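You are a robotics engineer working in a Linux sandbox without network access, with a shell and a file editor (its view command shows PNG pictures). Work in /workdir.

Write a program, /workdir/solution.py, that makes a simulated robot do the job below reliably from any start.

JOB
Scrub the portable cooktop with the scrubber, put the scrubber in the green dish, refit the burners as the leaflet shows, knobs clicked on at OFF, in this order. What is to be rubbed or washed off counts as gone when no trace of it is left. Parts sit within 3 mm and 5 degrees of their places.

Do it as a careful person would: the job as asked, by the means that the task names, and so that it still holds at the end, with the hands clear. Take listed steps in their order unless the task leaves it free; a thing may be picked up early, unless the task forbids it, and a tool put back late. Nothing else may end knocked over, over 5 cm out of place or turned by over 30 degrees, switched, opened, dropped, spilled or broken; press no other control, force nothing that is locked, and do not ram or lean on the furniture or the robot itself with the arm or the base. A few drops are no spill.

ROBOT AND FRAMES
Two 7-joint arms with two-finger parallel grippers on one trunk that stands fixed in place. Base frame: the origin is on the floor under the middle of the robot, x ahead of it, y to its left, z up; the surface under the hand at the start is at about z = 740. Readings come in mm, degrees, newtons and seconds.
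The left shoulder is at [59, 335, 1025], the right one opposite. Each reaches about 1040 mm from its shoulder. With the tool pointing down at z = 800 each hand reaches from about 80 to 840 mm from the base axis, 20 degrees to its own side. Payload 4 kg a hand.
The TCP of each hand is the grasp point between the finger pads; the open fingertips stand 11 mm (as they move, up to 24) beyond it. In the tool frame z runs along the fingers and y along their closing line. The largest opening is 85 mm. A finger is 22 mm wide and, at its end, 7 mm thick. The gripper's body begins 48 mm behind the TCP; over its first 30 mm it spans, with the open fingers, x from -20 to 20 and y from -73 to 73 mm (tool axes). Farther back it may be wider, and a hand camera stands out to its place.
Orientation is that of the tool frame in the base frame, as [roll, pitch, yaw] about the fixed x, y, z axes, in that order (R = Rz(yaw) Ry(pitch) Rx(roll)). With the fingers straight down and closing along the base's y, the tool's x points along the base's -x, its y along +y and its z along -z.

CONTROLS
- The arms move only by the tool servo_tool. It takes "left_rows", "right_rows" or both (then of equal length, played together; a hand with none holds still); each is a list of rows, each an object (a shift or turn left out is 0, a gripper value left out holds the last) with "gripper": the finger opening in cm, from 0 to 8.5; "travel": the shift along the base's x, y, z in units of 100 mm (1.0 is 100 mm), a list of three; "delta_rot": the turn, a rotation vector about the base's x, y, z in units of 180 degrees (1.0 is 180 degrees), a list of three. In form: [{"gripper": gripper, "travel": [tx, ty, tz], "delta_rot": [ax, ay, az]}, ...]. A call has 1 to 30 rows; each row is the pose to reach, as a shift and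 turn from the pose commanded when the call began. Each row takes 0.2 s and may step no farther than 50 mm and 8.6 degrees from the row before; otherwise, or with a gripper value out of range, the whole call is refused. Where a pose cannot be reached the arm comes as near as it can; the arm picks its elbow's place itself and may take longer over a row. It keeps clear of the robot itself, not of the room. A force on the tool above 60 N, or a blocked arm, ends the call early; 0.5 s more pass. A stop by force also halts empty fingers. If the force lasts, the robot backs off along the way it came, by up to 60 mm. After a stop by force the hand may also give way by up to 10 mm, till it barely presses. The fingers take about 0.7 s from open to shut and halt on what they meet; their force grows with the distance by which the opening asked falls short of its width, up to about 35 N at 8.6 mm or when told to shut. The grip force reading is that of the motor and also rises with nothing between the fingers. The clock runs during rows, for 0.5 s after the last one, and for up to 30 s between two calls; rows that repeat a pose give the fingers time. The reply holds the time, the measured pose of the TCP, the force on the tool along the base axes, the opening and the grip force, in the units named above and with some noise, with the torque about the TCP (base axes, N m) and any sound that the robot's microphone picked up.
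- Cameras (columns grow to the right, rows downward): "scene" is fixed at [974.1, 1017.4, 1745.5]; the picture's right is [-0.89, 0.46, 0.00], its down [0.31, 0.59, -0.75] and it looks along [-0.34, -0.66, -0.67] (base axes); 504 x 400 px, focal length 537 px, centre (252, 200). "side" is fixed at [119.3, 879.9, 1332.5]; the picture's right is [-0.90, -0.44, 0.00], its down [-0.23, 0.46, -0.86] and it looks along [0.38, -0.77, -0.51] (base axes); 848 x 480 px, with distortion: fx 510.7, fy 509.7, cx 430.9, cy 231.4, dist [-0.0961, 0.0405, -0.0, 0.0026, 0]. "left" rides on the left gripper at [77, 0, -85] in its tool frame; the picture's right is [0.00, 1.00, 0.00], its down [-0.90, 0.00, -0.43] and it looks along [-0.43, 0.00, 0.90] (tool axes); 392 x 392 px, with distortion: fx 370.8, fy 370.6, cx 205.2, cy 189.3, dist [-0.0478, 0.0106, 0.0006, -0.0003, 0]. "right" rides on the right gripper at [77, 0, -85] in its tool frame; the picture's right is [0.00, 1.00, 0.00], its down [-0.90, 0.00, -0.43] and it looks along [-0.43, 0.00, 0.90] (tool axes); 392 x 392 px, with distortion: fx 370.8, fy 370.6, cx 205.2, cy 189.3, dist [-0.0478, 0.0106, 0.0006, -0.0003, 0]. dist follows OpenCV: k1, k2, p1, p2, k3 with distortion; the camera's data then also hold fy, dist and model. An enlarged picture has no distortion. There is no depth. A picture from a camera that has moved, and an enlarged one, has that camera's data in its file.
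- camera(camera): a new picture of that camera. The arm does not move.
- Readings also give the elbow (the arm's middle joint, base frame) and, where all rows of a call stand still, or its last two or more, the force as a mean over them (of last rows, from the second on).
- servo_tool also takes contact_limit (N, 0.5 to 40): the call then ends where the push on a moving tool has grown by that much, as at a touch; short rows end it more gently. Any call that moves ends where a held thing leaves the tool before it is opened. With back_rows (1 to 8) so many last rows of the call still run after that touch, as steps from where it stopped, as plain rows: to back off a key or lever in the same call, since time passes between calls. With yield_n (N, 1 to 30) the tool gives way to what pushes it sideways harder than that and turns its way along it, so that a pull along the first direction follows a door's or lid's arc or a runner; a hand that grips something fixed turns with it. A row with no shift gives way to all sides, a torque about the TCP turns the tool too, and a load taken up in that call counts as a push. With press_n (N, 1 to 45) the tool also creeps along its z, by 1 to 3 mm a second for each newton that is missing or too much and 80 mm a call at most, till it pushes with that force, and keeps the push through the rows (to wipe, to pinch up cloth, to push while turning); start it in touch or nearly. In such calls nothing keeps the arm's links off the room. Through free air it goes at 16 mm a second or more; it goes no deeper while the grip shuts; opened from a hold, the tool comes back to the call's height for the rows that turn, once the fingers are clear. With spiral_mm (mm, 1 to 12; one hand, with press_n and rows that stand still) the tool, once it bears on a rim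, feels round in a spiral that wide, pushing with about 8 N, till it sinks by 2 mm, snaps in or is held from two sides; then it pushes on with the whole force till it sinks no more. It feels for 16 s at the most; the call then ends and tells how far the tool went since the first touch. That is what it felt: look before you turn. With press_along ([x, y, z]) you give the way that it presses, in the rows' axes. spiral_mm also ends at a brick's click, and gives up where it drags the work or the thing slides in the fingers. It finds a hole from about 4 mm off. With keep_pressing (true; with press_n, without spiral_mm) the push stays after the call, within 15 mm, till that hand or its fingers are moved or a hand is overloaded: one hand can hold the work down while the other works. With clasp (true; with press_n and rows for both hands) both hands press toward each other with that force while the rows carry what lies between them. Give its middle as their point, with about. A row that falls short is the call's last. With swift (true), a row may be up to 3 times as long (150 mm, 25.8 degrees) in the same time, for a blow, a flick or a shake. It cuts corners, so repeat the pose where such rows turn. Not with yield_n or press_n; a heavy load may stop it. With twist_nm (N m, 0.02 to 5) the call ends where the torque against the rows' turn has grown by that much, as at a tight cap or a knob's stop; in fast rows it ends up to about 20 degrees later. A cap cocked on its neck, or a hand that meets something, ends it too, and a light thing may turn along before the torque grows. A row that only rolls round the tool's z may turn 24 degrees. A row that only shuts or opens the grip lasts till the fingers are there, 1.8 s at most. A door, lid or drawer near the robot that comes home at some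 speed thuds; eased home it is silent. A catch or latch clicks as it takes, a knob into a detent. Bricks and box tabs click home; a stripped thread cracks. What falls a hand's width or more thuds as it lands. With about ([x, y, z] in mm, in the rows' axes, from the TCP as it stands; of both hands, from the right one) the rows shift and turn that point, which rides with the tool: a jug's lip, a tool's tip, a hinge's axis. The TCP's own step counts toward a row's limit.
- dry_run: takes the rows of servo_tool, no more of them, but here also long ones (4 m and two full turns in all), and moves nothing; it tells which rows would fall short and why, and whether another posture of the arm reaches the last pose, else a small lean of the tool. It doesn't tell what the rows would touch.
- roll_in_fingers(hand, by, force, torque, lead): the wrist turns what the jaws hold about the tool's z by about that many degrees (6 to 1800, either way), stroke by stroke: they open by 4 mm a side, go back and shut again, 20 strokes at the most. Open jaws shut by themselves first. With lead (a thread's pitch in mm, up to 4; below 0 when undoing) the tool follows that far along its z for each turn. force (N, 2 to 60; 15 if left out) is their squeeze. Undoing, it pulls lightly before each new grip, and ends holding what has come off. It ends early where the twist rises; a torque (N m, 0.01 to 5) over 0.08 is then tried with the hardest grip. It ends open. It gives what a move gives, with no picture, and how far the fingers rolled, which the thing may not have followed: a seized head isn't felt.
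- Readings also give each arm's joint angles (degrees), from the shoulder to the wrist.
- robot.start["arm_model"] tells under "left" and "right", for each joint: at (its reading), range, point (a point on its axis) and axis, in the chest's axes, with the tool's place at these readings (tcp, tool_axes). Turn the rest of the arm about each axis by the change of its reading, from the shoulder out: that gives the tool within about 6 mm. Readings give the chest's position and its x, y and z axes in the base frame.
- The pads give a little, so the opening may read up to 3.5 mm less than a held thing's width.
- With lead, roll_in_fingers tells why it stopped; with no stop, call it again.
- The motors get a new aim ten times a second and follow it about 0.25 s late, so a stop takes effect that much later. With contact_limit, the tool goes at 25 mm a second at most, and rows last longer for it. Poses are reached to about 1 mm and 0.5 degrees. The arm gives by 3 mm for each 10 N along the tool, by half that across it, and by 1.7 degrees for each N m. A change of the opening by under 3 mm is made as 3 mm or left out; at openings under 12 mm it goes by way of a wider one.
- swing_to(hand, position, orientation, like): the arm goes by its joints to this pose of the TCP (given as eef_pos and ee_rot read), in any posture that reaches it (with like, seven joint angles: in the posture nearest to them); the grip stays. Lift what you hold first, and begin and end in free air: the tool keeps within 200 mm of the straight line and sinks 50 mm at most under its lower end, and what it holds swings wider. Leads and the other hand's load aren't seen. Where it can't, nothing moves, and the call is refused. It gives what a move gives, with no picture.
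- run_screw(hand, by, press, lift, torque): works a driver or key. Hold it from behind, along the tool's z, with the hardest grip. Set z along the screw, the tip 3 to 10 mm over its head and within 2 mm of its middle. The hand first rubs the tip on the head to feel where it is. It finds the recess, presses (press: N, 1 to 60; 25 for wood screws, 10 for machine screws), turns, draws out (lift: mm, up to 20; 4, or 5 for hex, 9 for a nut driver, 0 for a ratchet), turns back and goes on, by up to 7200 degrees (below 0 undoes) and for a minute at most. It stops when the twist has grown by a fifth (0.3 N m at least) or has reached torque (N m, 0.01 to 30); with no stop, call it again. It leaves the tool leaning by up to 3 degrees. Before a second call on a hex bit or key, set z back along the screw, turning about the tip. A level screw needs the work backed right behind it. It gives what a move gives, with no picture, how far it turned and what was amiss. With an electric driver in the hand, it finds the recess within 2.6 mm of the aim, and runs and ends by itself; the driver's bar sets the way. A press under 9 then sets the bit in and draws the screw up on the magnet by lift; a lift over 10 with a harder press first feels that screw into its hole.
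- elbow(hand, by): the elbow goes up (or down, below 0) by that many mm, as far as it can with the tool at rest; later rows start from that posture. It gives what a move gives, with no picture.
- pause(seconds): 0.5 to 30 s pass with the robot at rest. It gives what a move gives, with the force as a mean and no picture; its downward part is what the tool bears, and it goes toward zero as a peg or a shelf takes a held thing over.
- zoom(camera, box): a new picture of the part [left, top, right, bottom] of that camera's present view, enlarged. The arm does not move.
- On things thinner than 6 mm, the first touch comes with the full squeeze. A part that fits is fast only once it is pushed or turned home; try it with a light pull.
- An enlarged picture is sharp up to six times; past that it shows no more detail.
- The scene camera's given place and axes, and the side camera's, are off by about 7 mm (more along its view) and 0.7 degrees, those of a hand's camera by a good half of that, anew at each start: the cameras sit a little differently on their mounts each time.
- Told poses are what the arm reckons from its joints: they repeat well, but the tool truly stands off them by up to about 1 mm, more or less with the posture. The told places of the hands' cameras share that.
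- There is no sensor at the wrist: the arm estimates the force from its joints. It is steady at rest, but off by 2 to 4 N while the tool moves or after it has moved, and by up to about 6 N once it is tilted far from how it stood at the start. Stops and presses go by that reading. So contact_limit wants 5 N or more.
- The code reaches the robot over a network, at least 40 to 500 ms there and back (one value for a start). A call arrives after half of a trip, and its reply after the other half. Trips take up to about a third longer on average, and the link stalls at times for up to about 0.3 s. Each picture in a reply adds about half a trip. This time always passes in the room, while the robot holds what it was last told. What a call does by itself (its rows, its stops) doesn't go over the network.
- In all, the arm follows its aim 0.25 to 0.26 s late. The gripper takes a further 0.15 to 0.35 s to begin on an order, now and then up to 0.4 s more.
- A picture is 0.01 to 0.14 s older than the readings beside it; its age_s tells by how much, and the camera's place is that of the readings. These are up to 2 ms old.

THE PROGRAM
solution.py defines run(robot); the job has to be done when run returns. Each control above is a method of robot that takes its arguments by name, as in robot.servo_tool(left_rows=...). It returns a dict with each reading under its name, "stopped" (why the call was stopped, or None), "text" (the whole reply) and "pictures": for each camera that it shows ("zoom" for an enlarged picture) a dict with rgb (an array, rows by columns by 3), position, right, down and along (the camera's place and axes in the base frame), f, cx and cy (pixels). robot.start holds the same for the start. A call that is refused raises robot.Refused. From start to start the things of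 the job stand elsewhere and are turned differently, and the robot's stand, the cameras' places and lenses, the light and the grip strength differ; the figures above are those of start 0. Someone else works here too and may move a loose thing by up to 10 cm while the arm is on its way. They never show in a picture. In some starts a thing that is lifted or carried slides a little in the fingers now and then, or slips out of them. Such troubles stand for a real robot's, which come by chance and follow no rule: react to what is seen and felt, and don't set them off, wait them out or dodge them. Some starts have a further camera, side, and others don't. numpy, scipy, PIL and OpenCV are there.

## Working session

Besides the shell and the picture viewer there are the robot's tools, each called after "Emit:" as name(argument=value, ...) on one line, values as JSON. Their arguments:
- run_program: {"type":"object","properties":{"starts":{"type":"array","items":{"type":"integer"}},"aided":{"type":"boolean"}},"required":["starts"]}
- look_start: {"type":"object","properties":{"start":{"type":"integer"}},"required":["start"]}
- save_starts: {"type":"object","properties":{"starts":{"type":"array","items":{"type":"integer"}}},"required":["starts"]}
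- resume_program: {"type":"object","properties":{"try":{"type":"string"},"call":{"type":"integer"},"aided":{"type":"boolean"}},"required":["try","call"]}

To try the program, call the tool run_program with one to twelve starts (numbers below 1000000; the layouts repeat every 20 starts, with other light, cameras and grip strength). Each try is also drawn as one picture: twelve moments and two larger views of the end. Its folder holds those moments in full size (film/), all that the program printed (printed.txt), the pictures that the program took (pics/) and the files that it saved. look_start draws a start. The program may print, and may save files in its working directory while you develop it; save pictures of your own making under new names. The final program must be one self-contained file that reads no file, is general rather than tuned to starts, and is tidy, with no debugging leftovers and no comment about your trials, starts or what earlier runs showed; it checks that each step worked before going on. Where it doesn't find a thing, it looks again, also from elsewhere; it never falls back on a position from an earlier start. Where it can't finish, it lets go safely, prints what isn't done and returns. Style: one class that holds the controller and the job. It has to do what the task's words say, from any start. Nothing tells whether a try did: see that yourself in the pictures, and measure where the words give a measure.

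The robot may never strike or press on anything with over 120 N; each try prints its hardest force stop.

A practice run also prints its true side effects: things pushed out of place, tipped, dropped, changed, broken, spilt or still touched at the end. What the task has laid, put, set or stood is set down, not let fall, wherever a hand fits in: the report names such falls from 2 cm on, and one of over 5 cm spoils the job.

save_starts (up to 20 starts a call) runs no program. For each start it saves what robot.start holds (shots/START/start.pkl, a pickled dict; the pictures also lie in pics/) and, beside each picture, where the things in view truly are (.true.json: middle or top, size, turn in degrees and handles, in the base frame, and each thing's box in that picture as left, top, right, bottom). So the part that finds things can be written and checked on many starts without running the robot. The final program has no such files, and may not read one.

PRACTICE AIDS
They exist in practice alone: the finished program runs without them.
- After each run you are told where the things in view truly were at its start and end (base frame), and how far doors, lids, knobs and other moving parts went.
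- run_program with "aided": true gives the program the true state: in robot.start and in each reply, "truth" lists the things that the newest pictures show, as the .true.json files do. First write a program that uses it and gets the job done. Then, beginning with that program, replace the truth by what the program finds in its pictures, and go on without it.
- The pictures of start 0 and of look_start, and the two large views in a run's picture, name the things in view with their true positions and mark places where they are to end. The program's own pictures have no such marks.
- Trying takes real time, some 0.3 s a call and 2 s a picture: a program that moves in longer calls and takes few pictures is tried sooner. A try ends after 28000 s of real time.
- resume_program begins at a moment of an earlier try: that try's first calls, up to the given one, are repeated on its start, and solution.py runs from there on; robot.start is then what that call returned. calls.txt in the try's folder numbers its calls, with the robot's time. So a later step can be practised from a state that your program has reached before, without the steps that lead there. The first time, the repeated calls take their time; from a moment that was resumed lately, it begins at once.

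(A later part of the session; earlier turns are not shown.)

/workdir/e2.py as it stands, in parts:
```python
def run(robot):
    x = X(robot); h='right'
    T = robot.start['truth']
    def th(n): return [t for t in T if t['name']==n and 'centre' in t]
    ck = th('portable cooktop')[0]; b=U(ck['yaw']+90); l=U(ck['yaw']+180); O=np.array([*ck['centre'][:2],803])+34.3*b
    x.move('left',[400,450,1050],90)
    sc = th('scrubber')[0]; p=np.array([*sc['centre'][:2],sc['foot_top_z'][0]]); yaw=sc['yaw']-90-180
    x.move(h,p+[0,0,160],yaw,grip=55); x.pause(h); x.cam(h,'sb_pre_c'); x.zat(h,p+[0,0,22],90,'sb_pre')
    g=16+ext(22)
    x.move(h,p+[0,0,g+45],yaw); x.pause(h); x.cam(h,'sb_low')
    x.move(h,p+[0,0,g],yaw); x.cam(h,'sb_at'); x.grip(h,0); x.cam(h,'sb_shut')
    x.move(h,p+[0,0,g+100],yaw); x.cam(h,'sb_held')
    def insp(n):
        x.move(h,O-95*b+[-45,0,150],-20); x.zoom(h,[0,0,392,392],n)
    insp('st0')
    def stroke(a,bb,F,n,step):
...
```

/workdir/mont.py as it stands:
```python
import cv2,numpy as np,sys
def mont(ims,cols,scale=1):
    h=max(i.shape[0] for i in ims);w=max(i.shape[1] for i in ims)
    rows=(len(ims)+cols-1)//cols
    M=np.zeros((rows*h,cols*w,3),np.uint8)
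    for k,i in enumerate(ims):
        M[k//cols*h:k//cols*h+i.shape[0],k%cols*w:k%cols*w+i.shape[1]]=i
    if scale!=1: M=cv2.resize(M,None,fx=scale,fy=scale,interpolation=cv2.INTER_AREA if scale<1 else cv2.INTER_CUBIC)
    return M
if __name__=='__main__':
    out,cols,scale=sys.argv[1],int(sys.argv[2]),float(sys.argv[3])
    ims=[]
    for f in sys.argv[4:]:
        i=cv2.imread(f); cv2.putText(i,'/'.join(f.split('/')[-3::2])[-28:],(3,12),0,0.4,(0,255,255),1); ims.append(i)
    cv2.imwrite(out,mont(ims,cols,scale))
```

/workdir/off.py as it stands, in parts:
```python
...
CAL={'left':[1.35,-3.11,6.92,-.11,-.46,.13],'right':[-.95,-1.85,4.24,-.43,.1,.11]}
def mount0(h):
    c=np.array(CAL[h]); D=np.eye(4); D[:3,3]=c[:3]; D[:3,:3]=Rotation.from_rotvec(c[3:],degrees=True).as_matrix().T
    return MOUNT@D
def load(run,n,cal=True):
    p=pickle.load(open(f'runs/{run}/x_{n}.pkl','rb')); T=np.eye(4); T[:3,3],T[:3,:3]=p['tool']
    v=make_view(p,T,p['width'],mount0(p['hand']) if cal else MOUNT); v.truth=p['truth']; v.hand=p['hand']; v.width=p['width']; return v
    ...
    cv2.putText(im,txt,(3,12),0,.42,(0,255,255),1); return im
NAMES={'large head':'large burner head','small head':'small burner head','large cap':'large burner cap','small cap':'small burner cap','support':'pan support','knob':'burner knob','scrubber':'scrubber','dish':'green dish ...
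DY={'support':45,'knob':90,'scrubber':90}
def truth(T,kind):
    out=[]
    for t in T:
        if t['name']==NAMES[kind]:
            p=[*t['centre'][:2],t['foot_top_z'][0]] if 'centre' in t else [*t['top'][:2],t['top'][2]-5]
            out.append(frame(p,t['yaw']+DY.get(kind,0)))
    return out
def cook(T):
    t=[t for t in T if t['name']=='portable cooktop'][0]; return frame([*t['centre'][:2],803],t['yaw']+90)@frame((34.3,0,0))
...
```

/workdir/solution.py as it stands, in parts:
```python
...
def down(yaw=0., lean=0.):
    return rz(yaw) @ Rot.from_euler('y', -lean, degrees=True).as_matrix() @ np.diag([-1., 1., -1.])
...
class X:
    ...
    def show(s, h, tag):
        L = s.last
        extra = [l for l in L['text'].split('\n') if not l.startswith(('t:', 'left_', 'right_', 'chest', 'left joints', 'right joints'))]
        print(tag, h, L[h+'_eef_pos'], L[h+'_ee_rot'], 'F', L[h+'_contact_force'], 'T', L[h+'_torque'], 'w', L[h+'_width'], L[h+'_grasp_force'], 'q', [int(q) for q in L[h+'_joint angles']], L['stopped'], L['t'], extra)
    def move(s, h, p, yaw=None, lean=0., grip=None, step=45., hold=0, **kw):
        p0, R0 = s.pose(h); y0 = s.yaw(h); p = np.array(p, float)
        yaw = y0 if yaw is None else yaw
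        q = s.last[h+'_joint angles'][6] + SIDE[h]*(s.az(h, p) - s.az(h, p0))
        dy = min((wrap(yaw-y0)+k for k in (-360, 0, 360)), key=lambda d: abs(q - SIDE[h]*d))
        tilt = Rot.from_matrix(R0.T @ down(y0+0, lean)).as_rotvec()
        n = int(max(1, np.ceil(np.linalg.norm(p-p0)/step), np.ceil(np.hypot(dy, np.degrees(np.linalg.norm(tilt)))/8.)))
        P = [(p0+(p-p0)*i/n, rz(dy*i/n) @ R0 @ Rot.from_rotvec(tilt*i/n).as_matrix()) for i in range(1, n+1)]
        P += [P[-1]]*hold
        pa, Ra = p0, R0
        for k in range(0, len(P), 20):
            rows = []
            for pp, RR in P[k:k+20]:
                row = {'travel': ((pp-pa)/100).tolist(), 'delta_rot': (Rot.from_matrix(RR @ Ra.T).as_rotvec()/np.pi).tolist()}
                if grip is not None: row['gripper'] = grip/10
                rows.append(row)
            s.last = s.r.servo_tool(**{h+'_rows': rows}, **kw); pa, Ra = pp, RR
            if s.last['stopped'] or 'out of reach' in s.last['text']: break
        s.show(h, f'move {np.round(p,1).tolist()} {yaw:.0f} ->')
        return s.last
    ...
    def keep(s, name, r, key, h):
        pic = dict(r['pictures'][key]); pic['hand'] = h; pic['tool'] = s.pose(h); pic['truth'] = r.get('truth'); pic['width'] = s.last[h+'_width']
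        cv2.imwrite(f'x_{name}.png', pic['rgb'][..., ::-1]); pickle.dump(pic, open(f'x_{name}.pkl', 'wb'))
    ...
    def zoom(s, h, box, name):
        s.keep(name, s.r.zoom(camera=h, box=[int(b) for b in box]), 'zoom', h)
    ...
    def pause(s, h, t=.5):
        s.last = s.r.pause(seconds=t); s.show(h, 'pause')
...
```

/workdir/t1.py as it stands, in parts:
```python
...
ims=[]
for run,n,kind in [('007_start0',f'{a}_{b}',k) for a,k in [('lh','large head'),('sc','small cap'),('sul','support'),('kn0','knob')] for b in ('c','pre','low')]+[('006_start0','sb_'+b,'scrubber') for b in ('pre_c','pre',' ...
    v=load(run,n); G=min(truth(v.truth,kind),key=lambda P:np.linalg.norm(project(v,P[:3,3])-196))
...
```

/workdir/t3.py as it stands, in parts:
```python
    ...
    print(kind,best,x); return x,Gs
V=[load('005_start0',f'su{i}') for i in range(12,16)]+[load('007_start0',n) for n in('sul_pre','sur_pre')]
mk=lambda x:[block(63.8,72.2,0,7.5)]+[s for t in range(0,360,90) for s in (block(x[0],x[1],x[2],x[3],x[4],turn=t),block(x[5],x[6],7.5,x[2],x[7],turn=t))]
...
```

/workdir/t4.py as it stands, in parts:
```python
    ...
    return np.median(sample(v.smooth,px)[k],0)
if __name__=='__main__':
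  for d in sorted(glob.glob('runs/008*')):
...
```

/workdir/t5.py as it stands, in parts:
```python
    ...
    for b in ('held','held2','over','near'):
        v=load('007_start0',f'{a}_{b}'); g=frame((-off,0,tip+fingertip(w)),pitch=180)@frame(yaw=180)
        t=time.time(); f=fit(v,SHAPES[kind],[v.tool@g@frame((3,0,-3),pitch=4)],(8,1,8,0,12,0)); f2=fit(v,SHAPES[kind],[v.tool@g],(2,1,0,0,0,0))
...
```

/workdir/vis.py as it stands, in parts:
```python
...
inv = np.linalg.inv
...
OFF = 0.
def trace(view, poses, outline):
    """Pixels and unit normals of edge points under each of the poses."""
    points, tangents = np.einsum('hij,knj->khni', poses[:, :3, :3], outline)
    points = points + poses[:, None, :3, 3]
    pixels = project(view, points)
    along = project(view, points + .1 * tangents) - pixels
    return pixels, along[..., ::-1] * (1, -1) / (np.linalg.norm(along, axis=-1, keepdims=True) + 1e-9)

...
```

View /workdir/v/a.png

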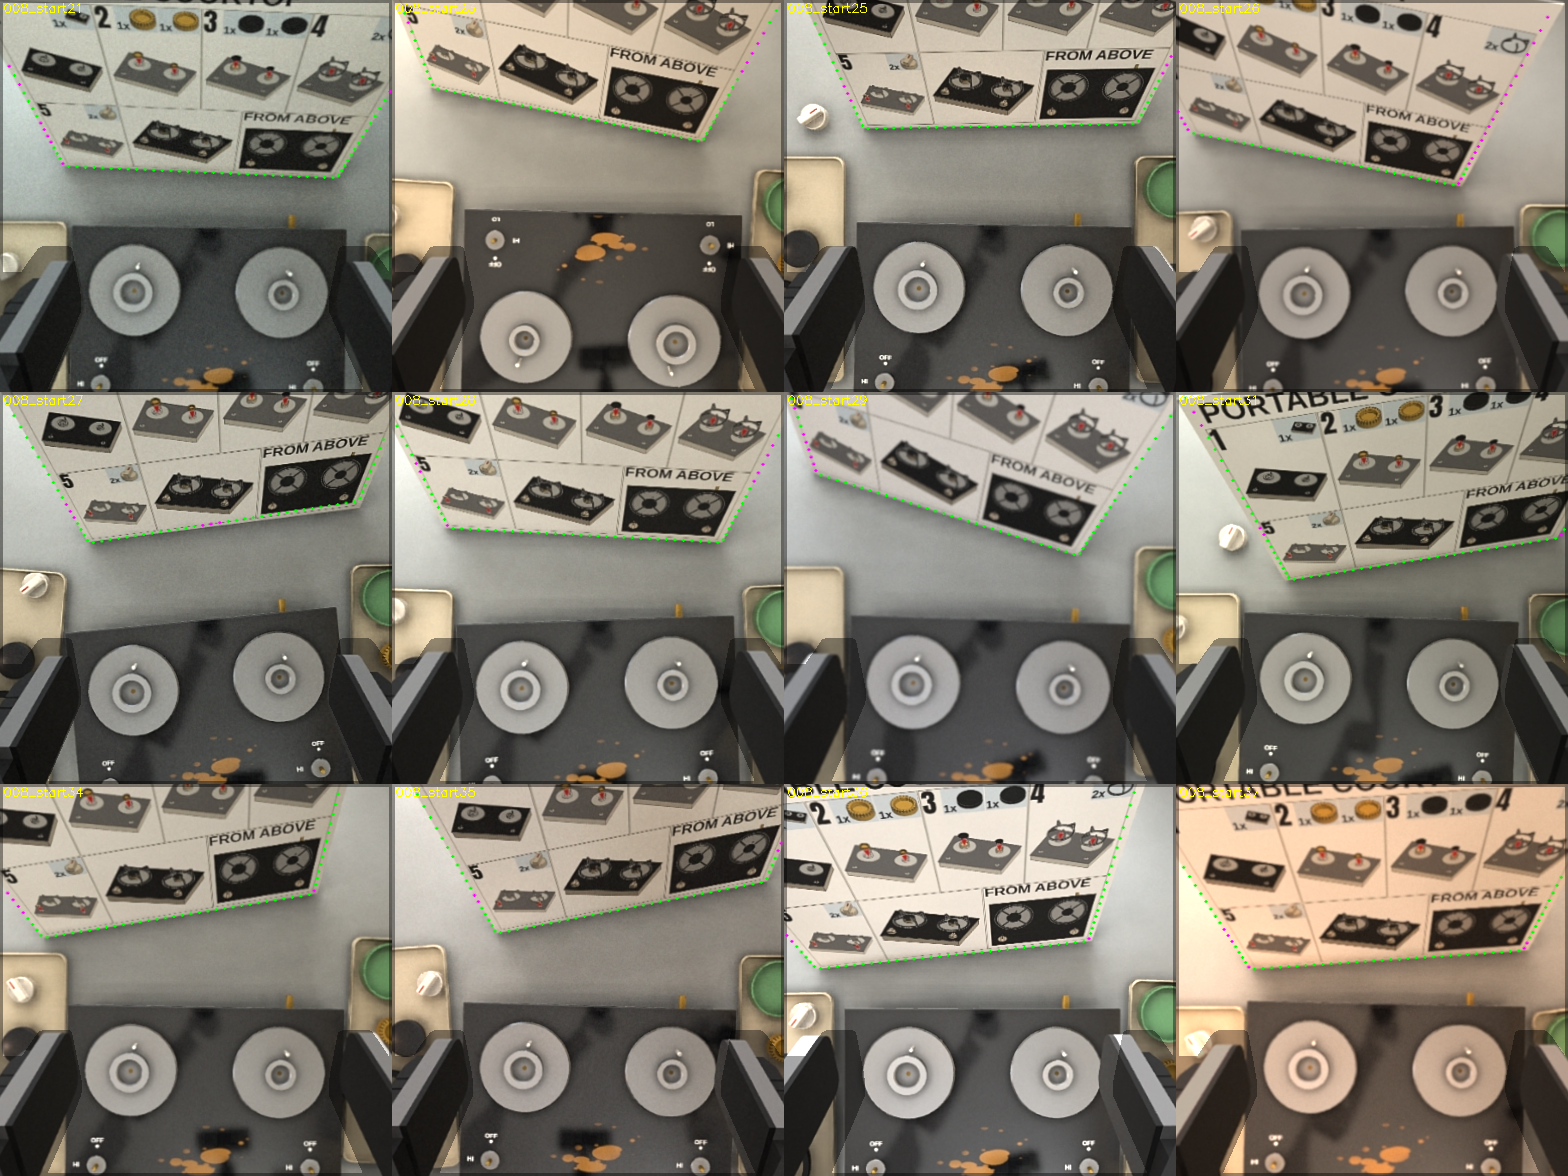

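```bash
cd /workdir && cat > main.py <<'E'
"""Scrub a portable cooktop, put the scrubber in its dish and refit the burners.

Things are spotted by colour and roundness in the hand cameras' pictures, and then measured by
fitting the edges of a simple solid model. Lengths are in mm, angles in degrees, and poses are
4 x 4 matrices in the base frame. A part's origin is the middle of its foot. The cooktop's origin
is on the glass midway between the burners, with x pointing away from the knobs.
"""
from itertools import permutations, product
from types import SimpleNamespace as Record

import cv2
import numpy as np
from numpy.linalg import inv, norm
from scipy.optimize import least_squares
from scipy.spatial.transform import Rotation


# ---------------------------------------------------------------- poses and solids

def frame(position=(0, 0, 0), yaw=0., pitch=0., roll=0.):
    pose = np.eye(4)
    pose[:3, :3] = Rotation.from_euler('xyz', [roll, pitch, yaw], degrees=True).as_matrix()
    pose[:3, 3] = position
    return pose


def nudges(changes):
    """One pose for each row of (shift, rotation vector)."""
    changes = np.atleast_2d(changes)
    poses = np.tile(np.eye(4), (len(changes), 1, 1))
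    poses[:, :3, :3] = Rotation.from_rotvec(changes[:, 3:], degrees=True).as_matrix()
    poses[:, :3, 3] = changes[:, :3]
    return poses


def difference(pose, origin):
    """Shift and rotation vector from origin to pose, along the base's axes."""
    turn = Rotation.from_matrix(pose[:3, :3] @ origin[:3, :3].T)
    return np.r_[pose[:3, 3] - origin[:3, 3], turn.as_rotvec(degrees=True)]


def transform(pose, points):
    return np.asarray(points, float) @ pose[:3, :3].T + pose[:3, 3]


def raised(pose, height):
    return frame((0, 0, height)) @ pose


def heading(pose):
    return np.degrees(np.arctan2(-pose[0, 1], pose[1, 1]))


def apart(pose, other):
    return norm(pose[:2, 3] - other[:2, 3])


def wrap(angle, period=360.):
    return (angle + period / 2) % period - period / 2


def turned(pose, period):
    return [pose @ frame(yaw=angle) for angle in range(0, 360, period)]


def solid(outline, half=None, at=(0, 0), turn=0.):
    """A convex anticlockwise (x, z) outline, drawn out to y = +-half, or else spun about z."""
    return np.array(outline, float), half, frame((*at, 0), turn)


def block(x0, x1, z0, z1, half=None, at=(0, 0), turn=0.):
    return solid([(x0, z0), (x1, z0), (x1, z1), (x0, z1)], half, at, turn)


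def disc(radius, z0, z1, at=(0, 0)):
    return block(-radius, radius, z0, z1, None, at)


def placed(solids, pose):
    return [(outline, half, pose @ own) for outline, half, own in solids]


def distance(solids, points):
    """Roughly how far each point is from the nearest solid; below 0 inside."""
    least = np.full(len(points), 1e3)
    for outline, half, pose in solids:
        x, y, z = ((points - pose[:3, 3]) @ pose[:3, :3]).T
        sides = np.roll(outline, -1, 0) - outline
        normals = sides[:, ::-1] * (1, -1) / norm(sides, axis=1)[:, None]
        gap = (normals @ [x if half else np.hypot(x, y), z] - (normals * outline).sum(1)[:, None]).max(0)
        if half:
            beside = abs(y) - half
            gap = np.where((gap > 0) & (beside > 0), np.hypot(gap, beside), np.maximum(gap, beside))
        least = np.minimum(least, gap)
    return least


def edges(solids, spacing):
    """Points along the solids' edges, and the edges' directions there."""
    pieces = []
    for outline, half, pose in solids:
        if half:
            front, back = (np.insert(outline, 1, y, axis=1) for y in (-half, half))
            lines = [*zip(front, back), *zip(front, np.roll(front, 1, 0)), *zip(back, np.roll(back, 1, 0))]
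            chains = [np.linspace(a, b, 1 + int(norm(b - a) / spacing + .5)) for a, b in lines]
        else:
            chains = []
            for radius, z in outline[outline[:, 0] > 0]:
                angles = np.linspace(0, 2 * np.pi, max(21, int(6.3 * radius / spacing)))
                chains.append(np.c_[radius * np.cos(angles), radius * np.sin(angles), z + 0 * angles])
        pieces += [transform(pose, np.stack([chain[:-1], chain[1:]], 1)) for chain in chains]
    ends = np.concatenate(pieces)
    along = ends[:, 1] - ends[:, 0]
    return np.stack([ends[:, 0] + along / 2, along / norm(along, axis=1)[:, None]])


# ---------------------------------------------------------------- the robot and the things

SIDE = {'left': 1, 'right': -1}
SHOULDER = {hand: np.array([59., 335 * side, 1025]) for hand, side in SIDE.items()}
UPPER_ARM, FOREARM, WRIST = 421., 314., 309.5
DOWN = frame(pitch=180)
CAMERA_TILT = 25.5
MOUNT = frame((77, 0, -85), pitch=-CAMERA_TILT) @ frame(yaw=90)
PICTURE, OPEN = 392, 85.
TABLE, GLASS = 742., 803.
TRAVEL = GLASS + 70
CELL, CORNER, EXTENT = 2., np.array([100., -750.]), np.array([850., 1650.])


def fingertip(width):
    """How far the fingertips stand beyond the TCP."""
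    return np.sqrt(56.7 ** 2 - (width / 2 - 5.5) ** 2) - 32


def fingers(width):
    y, z = width / 2, fingertip(width)
    return [part for turn in (90, -90) for part in (
        block(y, y + 7, z - 38, z, 11, turn=turn),
        solid([(y + 7, z - 45), (y + 22, z - 45), (y + 13, z - 16), (y + 7, z - 16)], 13, turn=turn),
        solid([(y + 4, z - 62), (y + 38, z - 62), (y + 18, z - 38), (y + 4, z - 38)], 16, turn=turn))]


def gripper(width):
    body = [block(-22, 22, -100, -48, 63 + width / 8), block(40, 100, -125, -72, 25), disc(48, -180, -100),
            disc(55, -WRIST, -240)]
    return fingers(width) + body


def head(r):
    return [solid([(r - 7, 8), (r, 8), (r, 22), (r - 6, 22), (r - 7, 21)]), disc(r - 7, 8, 15)]


def burner(r, bore):
    return [solid([(-62.5, 0), (62.5, 0), (62.5, 3.5), (60.7, 6), (-60.7, 6), (-62.5, 3.5)]), disc(2.9, 6, 6.3),
            solid([(bore, 6), (r, 6), (r - .2, 15.9), (bore + 1.5, 15.9), (bore, 14.5)])]


def kind(shape, colour, radius, height, waist, width, tip, period=15, offset=0., hole=0.):
    """A kind of thing. It shows its radius (and hole) at the height waist and looks the same every period
    degrees. The jaws close to width, with their tips at the height tip and offset from its middle."""
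    grip = inv(frame((-offset, 0, tip + fingertip(width))) @ DOWN)
    return Record(shape=shape, colour=colour, radius=radius, height=height, waist=waist, width=width,
                  grip=grip, period=period, hole=hole)


SUPPORT = [block(63.8, 72.2, 0, 7.4)] + [part for turn in range(0, 360, 90) for part in (
    block(27.5, 71, 43.5, 53.5, 3, turn=turn), block(66, 72, 7.4, 43.5, 3, turn=turn))]
KNOB = [solid([(-19, 0), (19, 0), (19, 13), (17.5, 14.5), (-17.5, 14.5), (-19, 13)]),
        solid([(-17.5, 14.5), (17.5, 14.5), (17.5, 25.5), (16, 27.5), (-16, 27.5), (-17.5, 25.5)], 5.8),
        block(3, 15.7, 27.5, 27.7, 1.3)]
SCRUBBER = [disc(25, 0, 8.5), disc(25, 8.5, 12),
            solid([(-20, 12), (20, 12), (20, 42), (17, 45), (-17, 45), (-20, 42)], 10.8)]
KINDS = {
    'large head': kind(head(26), 'gold', 26, 22, 17, 52, 9.5),
    'small head': kind(head(20), 'gold', 20, 22, 17, 40, 9.5),
    'large cap': kind([disc(28, 6, 13.5)], 'black', 28, 16, 11, 56, 6),
    'small cap': kind([disc(22, 6, 13.5)], 'black', 22, 16, 11, 44, 6),
    'support': kind(SUPPORT, 'black', 72, 54, 4, 6, 36, period=90, offset=44, hole=64),
    'knob': kind(KNOB, 'white', 19, 28, 11, 12, 16.5, period=360),
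    'scrubber': kind(SCRUBBER, 'blue', 25, 45, 14, 22, 16, period=180),
    'dish': kind([block(39, 42, 0, 15.6)], 'green', 42, 16, 12, 84, 5),
}
STEM = [disc(13, 0, 2.5), disc(3, 2.5, 12.3), disc(2.2, .2, .3, at=(25, 0))]
SITES = {
    'large burner': (burner(26, 16.1), frame((0, 100, 0))),
    'small burner': (burner(20, 12.1), frame((0, -100, 0))),
    'large stem': (STEM, frame((-130.5, 145, 0))),
    'small stem': (STEM, frame((-130.5, -145, 0))),
}
COOKTOP = [block(-171, 86, -4, 0, 189)] + [part for shape, pose in SITES.values() for part in placed(shape, pose)]
COOKTOP_BODY = [block(-173, 88, -63, 0, 191)]
IGNITERS = [disc(2.5, 6, 23.5, at=(35, 93)), disc(2.5, 6, 23.5, at=(29, -106))]
LEAFLET = [solid([(-96, 0), (96, 0), (55, 265)], 210)]
DISH_FLOOR = 5.

# The leaflet's order: each part, its site and its seat there. Prongs lie on the diagonals; knobs point at OFF.
ASSEMBLY = [
    ('small head', 'small burner', frame((0, 0, 8))), ('large head', 'large burner', frame((0, 0, 8))),
    ('large cap', 'large burner', frame((0, 0, 24))), ('small cap', 'small burner', frame((0, 0, 24))),
    ('support', 'small burner', frame(yaw=45)), ('support', 'large burner', frame(yaw=45)),
    ('knob', 'large stem', frame((0, 0, 3))), ('knob', 'small stem', frame((0, 0, 3))),
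]


class CooktopJob:
    """The controller and the job. A step that goes wrong raises RuntimeError and is tried again."""

    def __init__(self, robot):
        self.robot = robot
        self.reading = robot.start
        self.aim = {hand: self.tool(hand) for hand in SIDE}
        self.mount = {hand: MOUNT for hand in SIDE}
        self.white = {hand: np.ones(3) for hand in SIDE}
        self.busy = set(SIDE)
        self.cooktop = None
        self.leaflet = []
        self.loose = []
        self.fitted = []
        self.held = None

    # ------------------------------------------------------------ moving

    def tool(self, hand):
        roll, pitch, yaw = self.reading[f'{hand}_ee_rot']
        return frame(self.reading[f'{hand}_eef_pos'], yaw, pitch, roll)

    def width(self, hand):
        return self.reading[f'{hand}_width']

    def play(self, hand, poses, width=None, **guards):
        """Run the tool through the poses. False if it was stopped or fell short."""
        for first in range(0, len(poses), 20):
            rows = []
            for pose in poses[first:first + 20]:
                change = difference(pose, poses[first - 1] if first else self.aim[hand])
                rows.append({'travel': (change[:3] / 100).tolist(), 'delta_rot': (change[3:] / 180).tolist()})
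                if width is not None:
                    rows[-1]['gripper'] = float(width) / 10
            self.reading = self.robot.servo_tool(**{f'{hand}_rows': rows}, **guards)
            through = not self.reading['stopped'] and 'out of reach' not in self.reading['text']
            if not through:
                break
        # Rows count from the commanded pose, which a stop or a press shifts: follow the readings
        # at once where they are far from it, and slowly where they only scatter about it.
        error = difference(self.tool(hand), pose)
        error *= np.where(abs(error) > (1.5, 1.5, 1.5, .8, .8, .8), 1, .2)
        self.aim[hand] = nudges(np.r_[0, 0, 0, error[3:]])[0] @ pose
        self.aim[hand][:3, 3] = pose[:3, 3] + error[:3]
        return through

    @staticmethod
    def roll(hand, pose):
        """About where the wrist's last joint stands at this pose."""
        x, y, _ = transform(pose, (0, 0, -WRIST)) - SHOULDER[hand]
        return wrap(180 + np.degrees(np.arctan2(y, x)) - heading(pose))

    def line(self, hand, start, goal, step):
        """Poses along the straight way, turning the way round that the wrist allows."""
        turn = wrap(heading(goal) - heading(start))
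        turn += 360 * round((self.roll(hand, start) - self.roll(hand, goal) - turn) / 360)
        if abs(turn) > 340:
            turn = wrap(turn)
        tilt = difference(frame(yaw=-turn) @ goal, start)[3:]
        count = int(max(norm(goal[:3, 3] - start[:3, 3]) / step, np.hypot(turn, norm(tilt)) / 8)) + 1
        poses = []
        for share in np.arange(1, count + 1) / count:
            poses.append(frame(yaw=turn * share) @ nudges(np.r_[0, 0, 0, tilt * share])[0] @ start)
            poses[-1][:3, 3] = start[:3, 3] + share * (goal[:3, 3] - start[:3, 3])
        return poses

    def move(self, hand, goal, step=40., **options):
        return self.play(hand, self.line(hand, self.aim[hand], goal, step), **options)

    def rise(self, hand, height):
        self.move(hand, raised(self.aim[hand], height), step=20)

    def jaws(self, hand, width):
        self.play(hand, [self.aim[hand]], width)

    def route(self, hand, goal, width):
        """The way up, across and down to the goal, bent towards the robot where the leaflet is near."""
        start = self.aim[hand]
        shape = gripper(max(width, self.width(hand)))
        if self.held:
            shape += placed(self.bulk(self.held.name), self.held.grip)
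        points = edges(shape, 25)[0]
        level = TRAVEL + max(pose[2, 3] - transform(pose, points)[:, 2].min() for pose in (start, goal))
        first, last = (raised(pose, max(0, level - pose[2, 3])) for pose in (start, goal))
        ways = []
        for back, lift in ((0, 0), (60, 0), (0, 60), (120, 0), (60, 60), (0, 120), (120, 120)):
            corners = [start, first, *(frame((-back, 0, lift)) @ pose for pose in (first, last)), last, goal]
            poses = [pose for a, b in zip(corners, corners[1:]) if not np.allclose(a, b)
                     for pose in self.line(hand, a, b, 40)] or [goal]
            gaps = [distance(self.leaflet, transform(pose, points)).min() for pose in poses]
            cost = sum(max(0, 20 - gap) ** 2 + self.strain(hand, pose) for gap, pose in zip(gaps, poses))
            ways.append((cost + 30 * len(poses), poses))
        return min(ways, key=lambda way: way[0])[1]

    def travel(self, hand, goal, width=None):
        """Go to a pose in free air, with the other arm out of the way."""
        for other in self.busy - {hand}:
            self.park(other)
        self.busy.add(hand)
        through = self.play(hand, self.route(hand, goal, width or 0), width)
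        self.check_hold()
        if not through:
            raise RuntimeError(f'the {hand} arm did not get to where it was sent')

    def park(self, hand):
        """Take the arm aside, into its plain elbow-up posture."""
        pose = frame((500, 420 * SIDE[hand] + 40, 1080), 90 * SIDE[hand]) @ DOWN
        if self.cooktop is not None:
            self.play(hand, self.route(hand, pose, 0))
        try:
            self.reading = self.robot.swing_to(hand=hand, position=pose[:3, 3].tolist(), like=[0, 20, 0, 80, 0, 80, 90],
                                               orientation=[180, 0, -90 * SIDE[hand]])
            self.aim[hand] = self.tool(hand) if self.reading['stopped'] else pose
        except self.robot.Refused:
            self.move(hand, pose)
        self.busy.discard(hand)

    def strain(self, hand, pose):
        """A cost that grows as the pose nears the limits of the arm's reach and joints."""
        x, y, z = transform(pose, (0, 0, -WRIST)) - SHOULDER[hand]
        span = norm([x, y, z])
        s = np.clip(span, 150, 734)
        slope = np.arctan2(z, np.hypot(x, y))
        upper = slope + np.arccos((UPPER_ARM ** 2 + s ** 2 - FOREARM ** 2) / (2 * UPPER_ARM * s))
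        fore = slope - np.arccos((FOREARM ** 2 + s ** 2 - UPPER_ARM ** 2) / (2 * FOREARM * s))
        forearm = np.r_[np.cos(fore) * np.array([x, y]) / np.hypot(x, y), np.sin(fore)]
        bend = np.degrees(np.arccos(forearm @ pose[:3, 2]))
        excess = (span - 700, 280 - span, 2 * (bend - 100), abs(self.roll(hand, pose)) - 135,
                  (np.degrees(upper) - 78) / 3)
        return sum(max(0, e) ** 2 for e in excess) + (self.roll(hand, pose) / 45) ** 2

    @staticmethod
    def bulk(name):
        return [disc(KINDS[name].radius, 0, KINDS[name].height)]

    def obstacles(self, but=None):
        things = [part for thing in self.loose + self.fitted if thing is not but
                  for part in placed(self.bulk(thing.name), thing.pose)]
        bench_ends = [block(0, 1200, 0, 2000, 50, at=(0, self.cooktop[1, 3] + y)) for y in (-720, 800)]
        return things + placed(COOKTOP_BODY + IGNITERS, self.cooktop) + self.leaflet + bench_ends

    def cost(self, hand, pose, width, obstacles):
        """How awkward it is to work at this pose: strain there and above it, and want of room."""
        points = transform(pose, edges(gripper(width), 7)[0])
        crowding = sum(max(0, 15 - distance([obstacle], points).min()) ** 2 for obstacle in obstacles)
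        return self.strain(hand, pose) + self.strain(hand, raised(pose, 100)) + 5 * crowding

    # ------------------------------------------------------------ pictures

    @staticmethod
    def project(view, points):
        local = (points - view.pose[:3, 3]) @ view.pose[:3, :3]
        return view.focal * local[..., :2] / np.maximum(local[..., 2:], 1) + view.centre

    @staticmethod
    def sample(image, pixels):
        rows = np.ascontiguousarray(pixels, np.float32).reshape(-1, pixels.shape[-2], 2)
        return cv2.remap(image, rows, None, cv2.INTER_LINEAR).reshape(pixels.shape[:-1] + image.shape[2:])

    def cover(self, view, solids, grow):
        """The pixels that the solids cover."""
        mask = np.zeros(view.image.shape[:2], np.uint8)
        for part in solids:
            pixels = np.clip(self.project(view, edges([part], 2.)[0]), -4e3, 4e3)
            cv2.fillConvexPoly(mask, cv2.convexHull(pixels.astype(np.int32)), 1)
        return cv2.dilate(mask, np.ones((2 * grow + 1, 2 * grow + 1), np.uint8))

    def look(self, hand, solids=None):
        """A picture of the hand's camera, taken at rest and enlarged to the solids if any are given."""
        self.reading = self.robot.pause(seconds=.5)
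        view = Record(hand=hand, tool=self.tool(hand), pose=self.tool(hand) @ self.mount[hand])
        box = np.array([0, 0, PICTURE, PICTURE])
        if solids:
            lens = self.robot.start['pictures'].get(hand) or dict(f=371, cx=205, cy=189)
            view.focal, view.centre = lens['f'], np.array([lens['cx'], lens['cy']])
            pixels = self.project(view, edges(solids, 10.)[0])
            half = np.clip(np.ptp(pixels, axis=0).max() / 2 + 25, 33, PICTURE / 2)
            middle = np.clip((pixels.min(0) + pixels.max(0)) / 2, half, PICTURE - half)
            box = np.r_[middle - half, middle + half]
        picture = self.robot.zoom(camera=hand, box=[int(side) for side in box])['pictures']['zoom']
        return self.develop(view, picture, self.width(hand))

    def develop(self, view, picture, width):
        """Add to the view its picture, the pixels free of the fingers and a map of edge directions."""
        view.focal, view.centre = picture['f'], np.array([picture['cx'], picture['cy']]) - .5
        view.image = cv2.GaussianBlur(np.asarray(picture['rgb'], np.float32), (0, 0), 1.)
        view.free = 1. - self.cover(view, placed(fingers(width), view.tool), int(view.focal / 90)).astype(np.float32)
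        view.free[:3] = view.free[-3:] = view.free[:, :3] = view.free[:, -3:] = 0
        gy, gx = np.gradient(view.image, axis=(0, 1))
        energy = (gx * gx + gy * gy).mean(2) + 2.5 ** 2
        view.grain = np.dstack([(gx * gx - gy * gy).mean(2), 2 * (gx * gy).mean(2)]) * (view.free / energy)[..., None]
        return view

    def look_down(self, hand, x, y, height=1280.):
        """A picture from above a spot, taken with the wrist where it is easiest for the arm."""
        options = [(frame((x, y, height - drop), yaw) @ frame(pitch=CAMERA_TILT - slant) @ DOWN
                    @ frame(-MOUNT[:3, 3]), drop + 5 * slant)
                   for yaw in range(0, 360, 30) for drop in (0, 50, 100) for slant in (0, 12)]
        obstacles = [] if self.cooktop is None else self.obstacles()
        width = None if self.held else OPEN
        pose, _ = min(options, key=lambda option: self.cost(hand, option[0], OPEN, obstacles) + option[1])
        self.travel(hand, pose, width)
        return self.look(hand)

    def tones(self, view):
        """Lightness, warmth and greenness of each pixel, free of the camera's colour cast."""
        white = self.white[view.hand]
        r, g, b = np.log(view.image * white.mean() / white + 4).astype(np.float32).transpose(2, 0, 1)
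        return Record(light=b - np.percentile(b[view.free > 0], 70), warm=r - b, green=g - (r + b) / 2, red=r - g)

    # ------------------------------------------------------------ fitting edges

    def visible(self, view, solids, pose, others, spacing):
        """Those edge points of the solids that neither they, the fingers nor the others hide."""
        outline = edges(solids, spacing)
        outline = outline[:, self.sample(view.free, self.project(view, transform(pose, outline[0]))) > .99]
        points = transform(pose, outline[0])
        rays = view.pose[:3, 3] - points
        steps = np.r_[1, 2, 3.5:170:2.5]
        along = (points[:, None] + steps[:, None] * (rays / norm(rays, axis=1)[:, None])[:, None]).reshape(-1, 3)
        blocked = (distance(placed(solids, pose), along) < -.2) | (distance(others, along) < 1.5)
        return outline[:, ~blocked.reshape(-1, len(steps)).any(1)]

    def trace(self, view, poses, outline):
        """Pixels and normals of the edge points for each of the poses."""
        points, tangents = np.einsum('hij,knj->khni', poses[:, :3, :3], outline)
        points = points + poses[:, None, :3, 3]
        pixels = self.project(view, points)
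        along = self.project(view, points + .1 * tangents) - pixels
        return pixels, along[..., ::-1] * (1, -1) / (norm(along, axis=-1, keepdims=True) + 1e-9)

    def fit(self, view, solids, guesses, span, others=()):
        """The pose at which the solids' edges best match the picture, and its match from 0 to 1.

        It is sought within span (x, y, z, roll, pitch, yaw in the solids' own axes) of the guesses."""
        span = np.array(span, float)
        size = abs(edges(solids, 10.)[0][:, :2]).max()
        scale = view.focal / norm(guesses[0][:3, 3] - view.pose[:3, 3])
        step = max(min(size / 25, span[:3].max() / 4), 1.5 / scale)
        steps = [step] * 3 + [np.degrees(step / size) * 1.5] * 3
        grid = nudges(list(product(*(np.arange(-(s // d), s // d + 1) * d for s, d in zip(span, steps)))))
        grain = cv2.GaussianBlur(view.grain, (0, 0), step * scale * .6)
        starts = []
        for guess in guesses:
            outline = self.visible(view, solids, guess, others, min(size / 8, 12))
            if outline.shape[1] >= 12:
                pixels, normals = self.trace(view, guess @ grid, outline)
                x, y = np.moveaxis(normals, -1, 0)
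                scores = (self.sample(grain, pixels) * np.stack([x * x - y * y, 2 * x * y], -1)).sum(-1).mean(1)
                starts += [(scores[i], guess @ grid[i]) for i in np.argsort(-scores)[:3]]
        fits = [Record(pose=guesses[0], match=0.)]
        for _, pose in sorted(starts, key=lambda start: -start[0])[:4]:
            outline = self.visible(view, solids, pose, others, min(size / 16, 8))
            if outline.shape[1] >= 20:
                reaches = np.geomspace(1.5 * step * scale, max(1.5, .35 * scale), 6)
                fits.append(self.refine(view, outline, pose, span, reaches))
        return max(fits, key=lambda found: found.match)

    def refine(self, view, outline, pose, span, reaches):
        """Draw the edge points to the picture's nearest edges, seeking within ever fewer pixels."""
        free = span > 0
        for reach in reaches:
            pixels, normals = self.trace(view, pose @ nudges(np.r_[np.zeros((1, 6)), np.eye(6)[free] * .01]), outline)
            slopes = ((pixels[1:] - pixels[0]) * normals[0]).sum(-1).T / .01
            offsets = np.arange(-int(4 * reach) - 4, int(4 * reach) + 5) / 2
            profile = self.sample(view.image, pixels[0][:, None] + offsets[:, None] * normals[0][:, None])
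            contrast = norm(profile[:, 2:] - profile[:, :-2], axis=2) / 3 ** .5
            before, here, after = contrast[:, :-2], contrast[:, 1:-1], contrast[:, 2:]
            peak = (here >= before) & (here > after)
            place = offsets[2:-2] + peak * (after - before) / np.maximum(4 * (2 * here - before - after), 1e-6)
            merit = peak * here ** 2 / (here ** 2 + 3. ** 2) * np.exp(-.5 * (place / reach) ** 2)
            chosen = np.arange(len(merit)), merit.argmax(1)
            weight, error = merit[chosen], place[chosen]
            change = np.zeros(6)
            change[free] = np.linalg.solve(slopes.T * weight @ slopes + np.diag((2 * reach / span[free]) ** 2),
                                           slopes.T @ (weight * error))
            pose = pose @ nudges(change)[0]
        return Record(pose=pose, match=weight.mean(), points=outline[0], weight=weight, normals=normals[0],
                      pixels=pixels[0] + error[:, None] * normals[0])

    # ------------------------------------------------------------ finding things

    def overhead(self, view, image, z):
        """An image of the view, laid onto a level grid whose rows run along x and columns along y."""
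        xs, ys = (corner + CELL * np.arange(extent // CELL) for corner, extent in zip(CORNER, EXTENT))
        return self.sample(image, self.project(view, np.stack(np.broadcast_arrays(xs[:, None], ys, float(z)), -1)))

    @staticmethod
    def roundness(grid, radius):
        """For each cell, the share of the circle about it on which the grid's values fall outwards."""
        slopes = np.gradient(cv2.GaussianBlur(grid, (0, 0), .7))
        steepness = np.sqrt(slopes[0] ** 2 + slopes[1] ** 2 + .06 ** 2)
        size = int(radius / CELL) + 2
        offsets = np.mgrid[-size:size + 1, -size:size + 1].astype(np.float32) * CELL
        r = np.hypot(*offsets) + 1e-6
        weights = np.clip(1 - abs(r - radius) / CELL, 0, 1)
        return -sum(cv2.filter2D(slope / steepness, -1, offset / r * weights / weights.sum())
                    for slope, offset in zip(slopes, offsets))

    @staticmethod
    def peaks(score, floor, count):
        score, found = score.copy(), []
        while len(found) < count and score.max() > floor:
            row, column = np.unravel_index(score.argmax(), score.shape)
            found.append((CORNER + CELL * np.array([row, column]), score[row, column]))
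            cv2.circle(score, (int(column), int(row)), int(30 / CELL), 0, -1)
        return found

    def find_cooktop(self, hand):
        """Find the cooktop by its two light burner dishes."""
        spots = [(480, 60), (480, 220 * SIDE[hand]), (600, 0), (400, -60 * SIDE[hand])]
        for x, y in spots:
            view = self.look_down(hand, x, y)
            grey = np.log(self.overhead(view, view.image.mean(2), GLASS + 5) + 4)
            dishes = [xy for xy, _ in self.peaks(self.roundness(grey, 62), .4, 4)]
            guesses = [frame((*(a + b) / 2, GLASS), np.degrees(np.arctan2(b[0] - a[0], a[1] - b[1])))
                       for a, b in permutations(dishes, 2) if abs(norm(a - b) - 200) < 14]
            fits = [self.fit(view, COOKTOP, [guess], (5, 5, 16, 0, 0, 2)) for guess in guesses]
            found = max(fits, key=lambda found: found.match, default=None)
            if found and found.match > (.5 if self.fitted else .68):
                before, self.cooktop = self.cooktop, raised(found.pose, GLASS - found.pose[2, 3])
                for thing in self.fitted:
                    thing.pose = self.cooktop @ inv(before) @ thing.pose
                return
        raise RuntimeError('the cooktop was not found')

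    def find_leaflet(self, hand):
        x, y = transform(self.cooktop, (-35, 0, 0))[:2]
        for aside in (0, 80 * SIDE[hand]):
            view = self.look_down(hand, x + 150, y + aside)
            found = self.fit(view, LEAFLET, [frame((x + 330, y, TABLE))], (100, 130, 0, 0, 0, 25))
            if found.match > .55:
                self.leaflet = placed(LEAFLET, found.pose)
                return

    def calibrate(self, hand):
        """Find how the camera sits on the hand, and its colour cast, from four views of the cooktop."""
        side = SIDE[hand]
        near = max((self.cooktop @ SITES[name][1] for name in ('large burner', 'small burner')),
                   key=lambda pose: side * pose[1, 3])[:3, 3] + (0, 0, 110)
        far = np.array([480, self.cooktop[1, 3], GLASS + 220])
        views = []
        for position, yaw in ((far, 90), (near, 90), (near, 270), (far, 270)):
            x, y, _ = position - SHOULDER[hand]
            self.travel(hand, frame(position, np.degrees(np.arctan2(y, x)) + yaw * side) @ DOWN, OPEN)
            views.append(self.look(hand))

        def misses(x):
            mount, pose = MOUNT @ nudges(x[:6])[0], start @ frame((x[6], x[7], 0), x[8])
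            errors = [x[:6] / (40, 40, 60, 5, 5, 5)]
            for view, found in zip(views, fits):
                view.pose = view.tool @ mount
                pixels = self.project(view, transform(pose, found.points))
                errors.append(((pixels - found.pixels) * found.normals).sum(1) * found.weight)
            return np.concatenate(errors)

        start, cooktop = self.cooktop, self.cooktop
        for span in ((18, 18, 18, 1, 1, 1.5), (2, 2, 2, .5, .5, .5)):
            fits = [self.fit(view, COOKTOP, [cooktop], span) for view in views]
            if min(found.match for found in fits) < .55:
                self.cooktop = None
                raise RuntimeError('the cooktop is not where it was')
            x = least_squares(misses, np.zeros(9), loss='soft_l1', f_scale=.4).x
            cooktop = start @ frame((x[6], x[7], 0), x[8])
        self.mount[hand], self.cooktop = MOUNT @ nudges(x[:6])[0], cooktop
        metal = transform(frame(near - (0, 0, 110)), edges([disc(48, 6, 6.1)], 3.)[0])
        self.white[hand] = np.median(np.concatenate([
            self.sample(view.image, self.project(view, metal))[self.sample(view.free, self.project(view, metal)) > .99]
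            for view in views]), 0)

    def redness(self, view, knob):
        """How much redder than its bar the knob's mark is."""
        points = transform(knob, [(x, 0, 27.6) for x in (6, 9, 12, -6, -9, -12)])
        red = self.sample(self.tones(view).red, self.project(view, points))
        return red[:3].mean() - red[3:].mean()

    def measure(self, view, name, guesses, span):
        """Fit a lying thing. A knob is told from its own half turn by the red mark."""
        found = self.fit(view, KINDS[name].shape, guesses, span)
        if name == 'knob' and self.redness(view, found.pose) < 0:
            found = self.fit(view, KNOB, [found.pose @ frame(yaw=180)], np.minimum(span, 3))
        return found

    def scan(self, view):
        """Bring the list of loose things up to date with what the view shows."""
        def ramp(value, low, high):
            return np.clip((value - low) / (high - low), 0, 1)

        t = self.tones(view)
        colours = {'gold': ramp(t.warm, .5, .8) * ramp(t.green, .1, .2), 'blue': ramp(t.warm, -.3, -.6),
                   'green': ramp(t.green, .12, .22) * ramp(t.warm, .5, .3), 'white': ramp(t.light, -.6, .9) * 2.5,
                   'black': ramp(t.light, -.4, -.8) * ramp(abs(t.warm), .5, .3)}
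        body = placed(COOKTOP_BODY, self.cooktop)
        seen = []
        for (name, sort), level in product(KINDS.items(), (TABLE, GLASS)):
            grid = self.overhead(view, colours[sort.colour], level + sort.waist)
            score = self.roundness(grid, sort.radius)
            if sort.hole:
                score = (score - self.roundness(grid, sort.hole)) / 2
            for xy, roundness in self.peaks(score, .55, 6):
                foot = np.array([[*xy, GLASS - 10]])
                sight = np.linspace((*xy, level + sort.waist), view.pose[:3, 3], 60)
                if ((distance(body, foot)[0] < 0) != (level == GLASS) or distance(self.leaflet, sight).min() < 0
                        or any(apart(thing.pose, frame(foot[0])) < 30 and thing.name == name for thing in self.fitted)):
                    continue
                yaws = range(0, sort.period, 30)
                found = self.measure(view, name, [frame((*xy, level), yaw) for yaw in yaws],
                                     (7, 7, 0, 0, 0, 15 * (len(yaws) > 1)))
                if self.credible(view, name, found, roundness):
                    seen.append(Record(name=name, pose=found.pose, score=roundness * found.match))
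        kept = [thing for thing in self.loose if not self.in_view(view, thing)]
        self.loose = []
        for thing in sorted(seen, key=lambda thing: -thing.score) + kept:
            if all(apart(thing.pose, other.pose) > 25 for other in self.loose):
                self.loose.append(thing)

    def credible(self, view, name, found, roundness):
        if name == 'knob':
            scale = view.focal / norm(found.pose[:3, 3] - view.pose[:3, 3])
            return found.match > .68 if scale < 1.1 else found.match > .55 and self.redness(view, found.pose) > .15
        return found.match > .5 and roundness > (.72 if 'cap' in name else .6)

    def in_view(self, view, thing):
        points = transform(thing.pose, edges(self.bulk(thing.name), 10.)[0])
        return self.sample(view.free, self.project(view, points)).mean() > .85

    def nearest(self, name, pose):
        things = [thing for thing in self.loose if thing.name == name]
        return min(things, key=lambda thing: apart(thing.pose, pose) - 300 * thing.score, default=None)

    def survey(self, spots, wanted=None):
        """Look over the bench from above these spots, until the wanted kind of thing shows up."""
        for x, y in spots:
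            hand = self.held.hand if self.held else 'left' if y > self.cooktop[1, 3] - 50 else 'right'
            self.scan(self.look_down(hand, x, y))
            if any(thing.name == wanted for thing in self.loose):
                return

    def find(self, name, near):
        """The thing of this kind that lies nearest to a pose. If none is known, search for it."""
        if not self.nearest(name, near):
            x, y = transform(self.cooktop, (-35, 0, 0))[:2]
            spots = [(x + dx, y + dy) for dx in (170, -20) for dy in (430, 230, 0, -230, -400)]
            self.survey(sorted(spots, key=lambda spot: norm(spot - near[:2, 3])), name)
        if not self.nearest(name, near):
            raise RuntimeError(f'the {name} was not found')
        return self.nearest(name, near)

    # ------------------------------------------------------------ taking and setting down

    def plan_grasp(self, thing, seats):
        """The easiest hand, grip (the part's pose in the tool) and pose of the part for taking it to a seat."""
        sort = KINDS[thing.name]
        obstacles = self.obstacles(but=thing)
        plans = []
        for hand, grip in product(SIDE, turned(sort.grip, 180 if thing.name == 'knob' else 360)):
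            later = min(self.strain(hand, raised(seat, 40) @ inv(grip)) for seat in seats)
            if self.strain(hand, thing.pose @ inv(grip)) < 1e5:
                plans += [(later + self.cost(hand, pose @ inv(grip), sort.width + 22, obstacles), hand, grip, pose)
                          for pose in turned(thing.pose, sort.period)]
        if not plans:
            self.loose.remove(thing)
            raise RuntimeError(f'the {thing.name} is out of reach')
        return min(plans, key=lambda plan: plan[0])[1:]

    def take(self, name, seats):
        """Pick up the thing of this kind that lies nearest to the seats, unless it is in hand already."""
        if self.held:
            return
        sort = KINDS[name]
        thing = self.find(name, seats[0])
        for _ in range(4):
            hand, grip, pose = self.plan_grasp(thing, seats)
            self.travel(hand, raised(pose, 125) @ inv(grip), OPEN)
            self.scan(self.look(hand))
            thing = self.find(name, pose)
            if apart(thing.pose, pose) < 20:
                break
        hand, grip, pose = self.plan_grasp(thing, seats)
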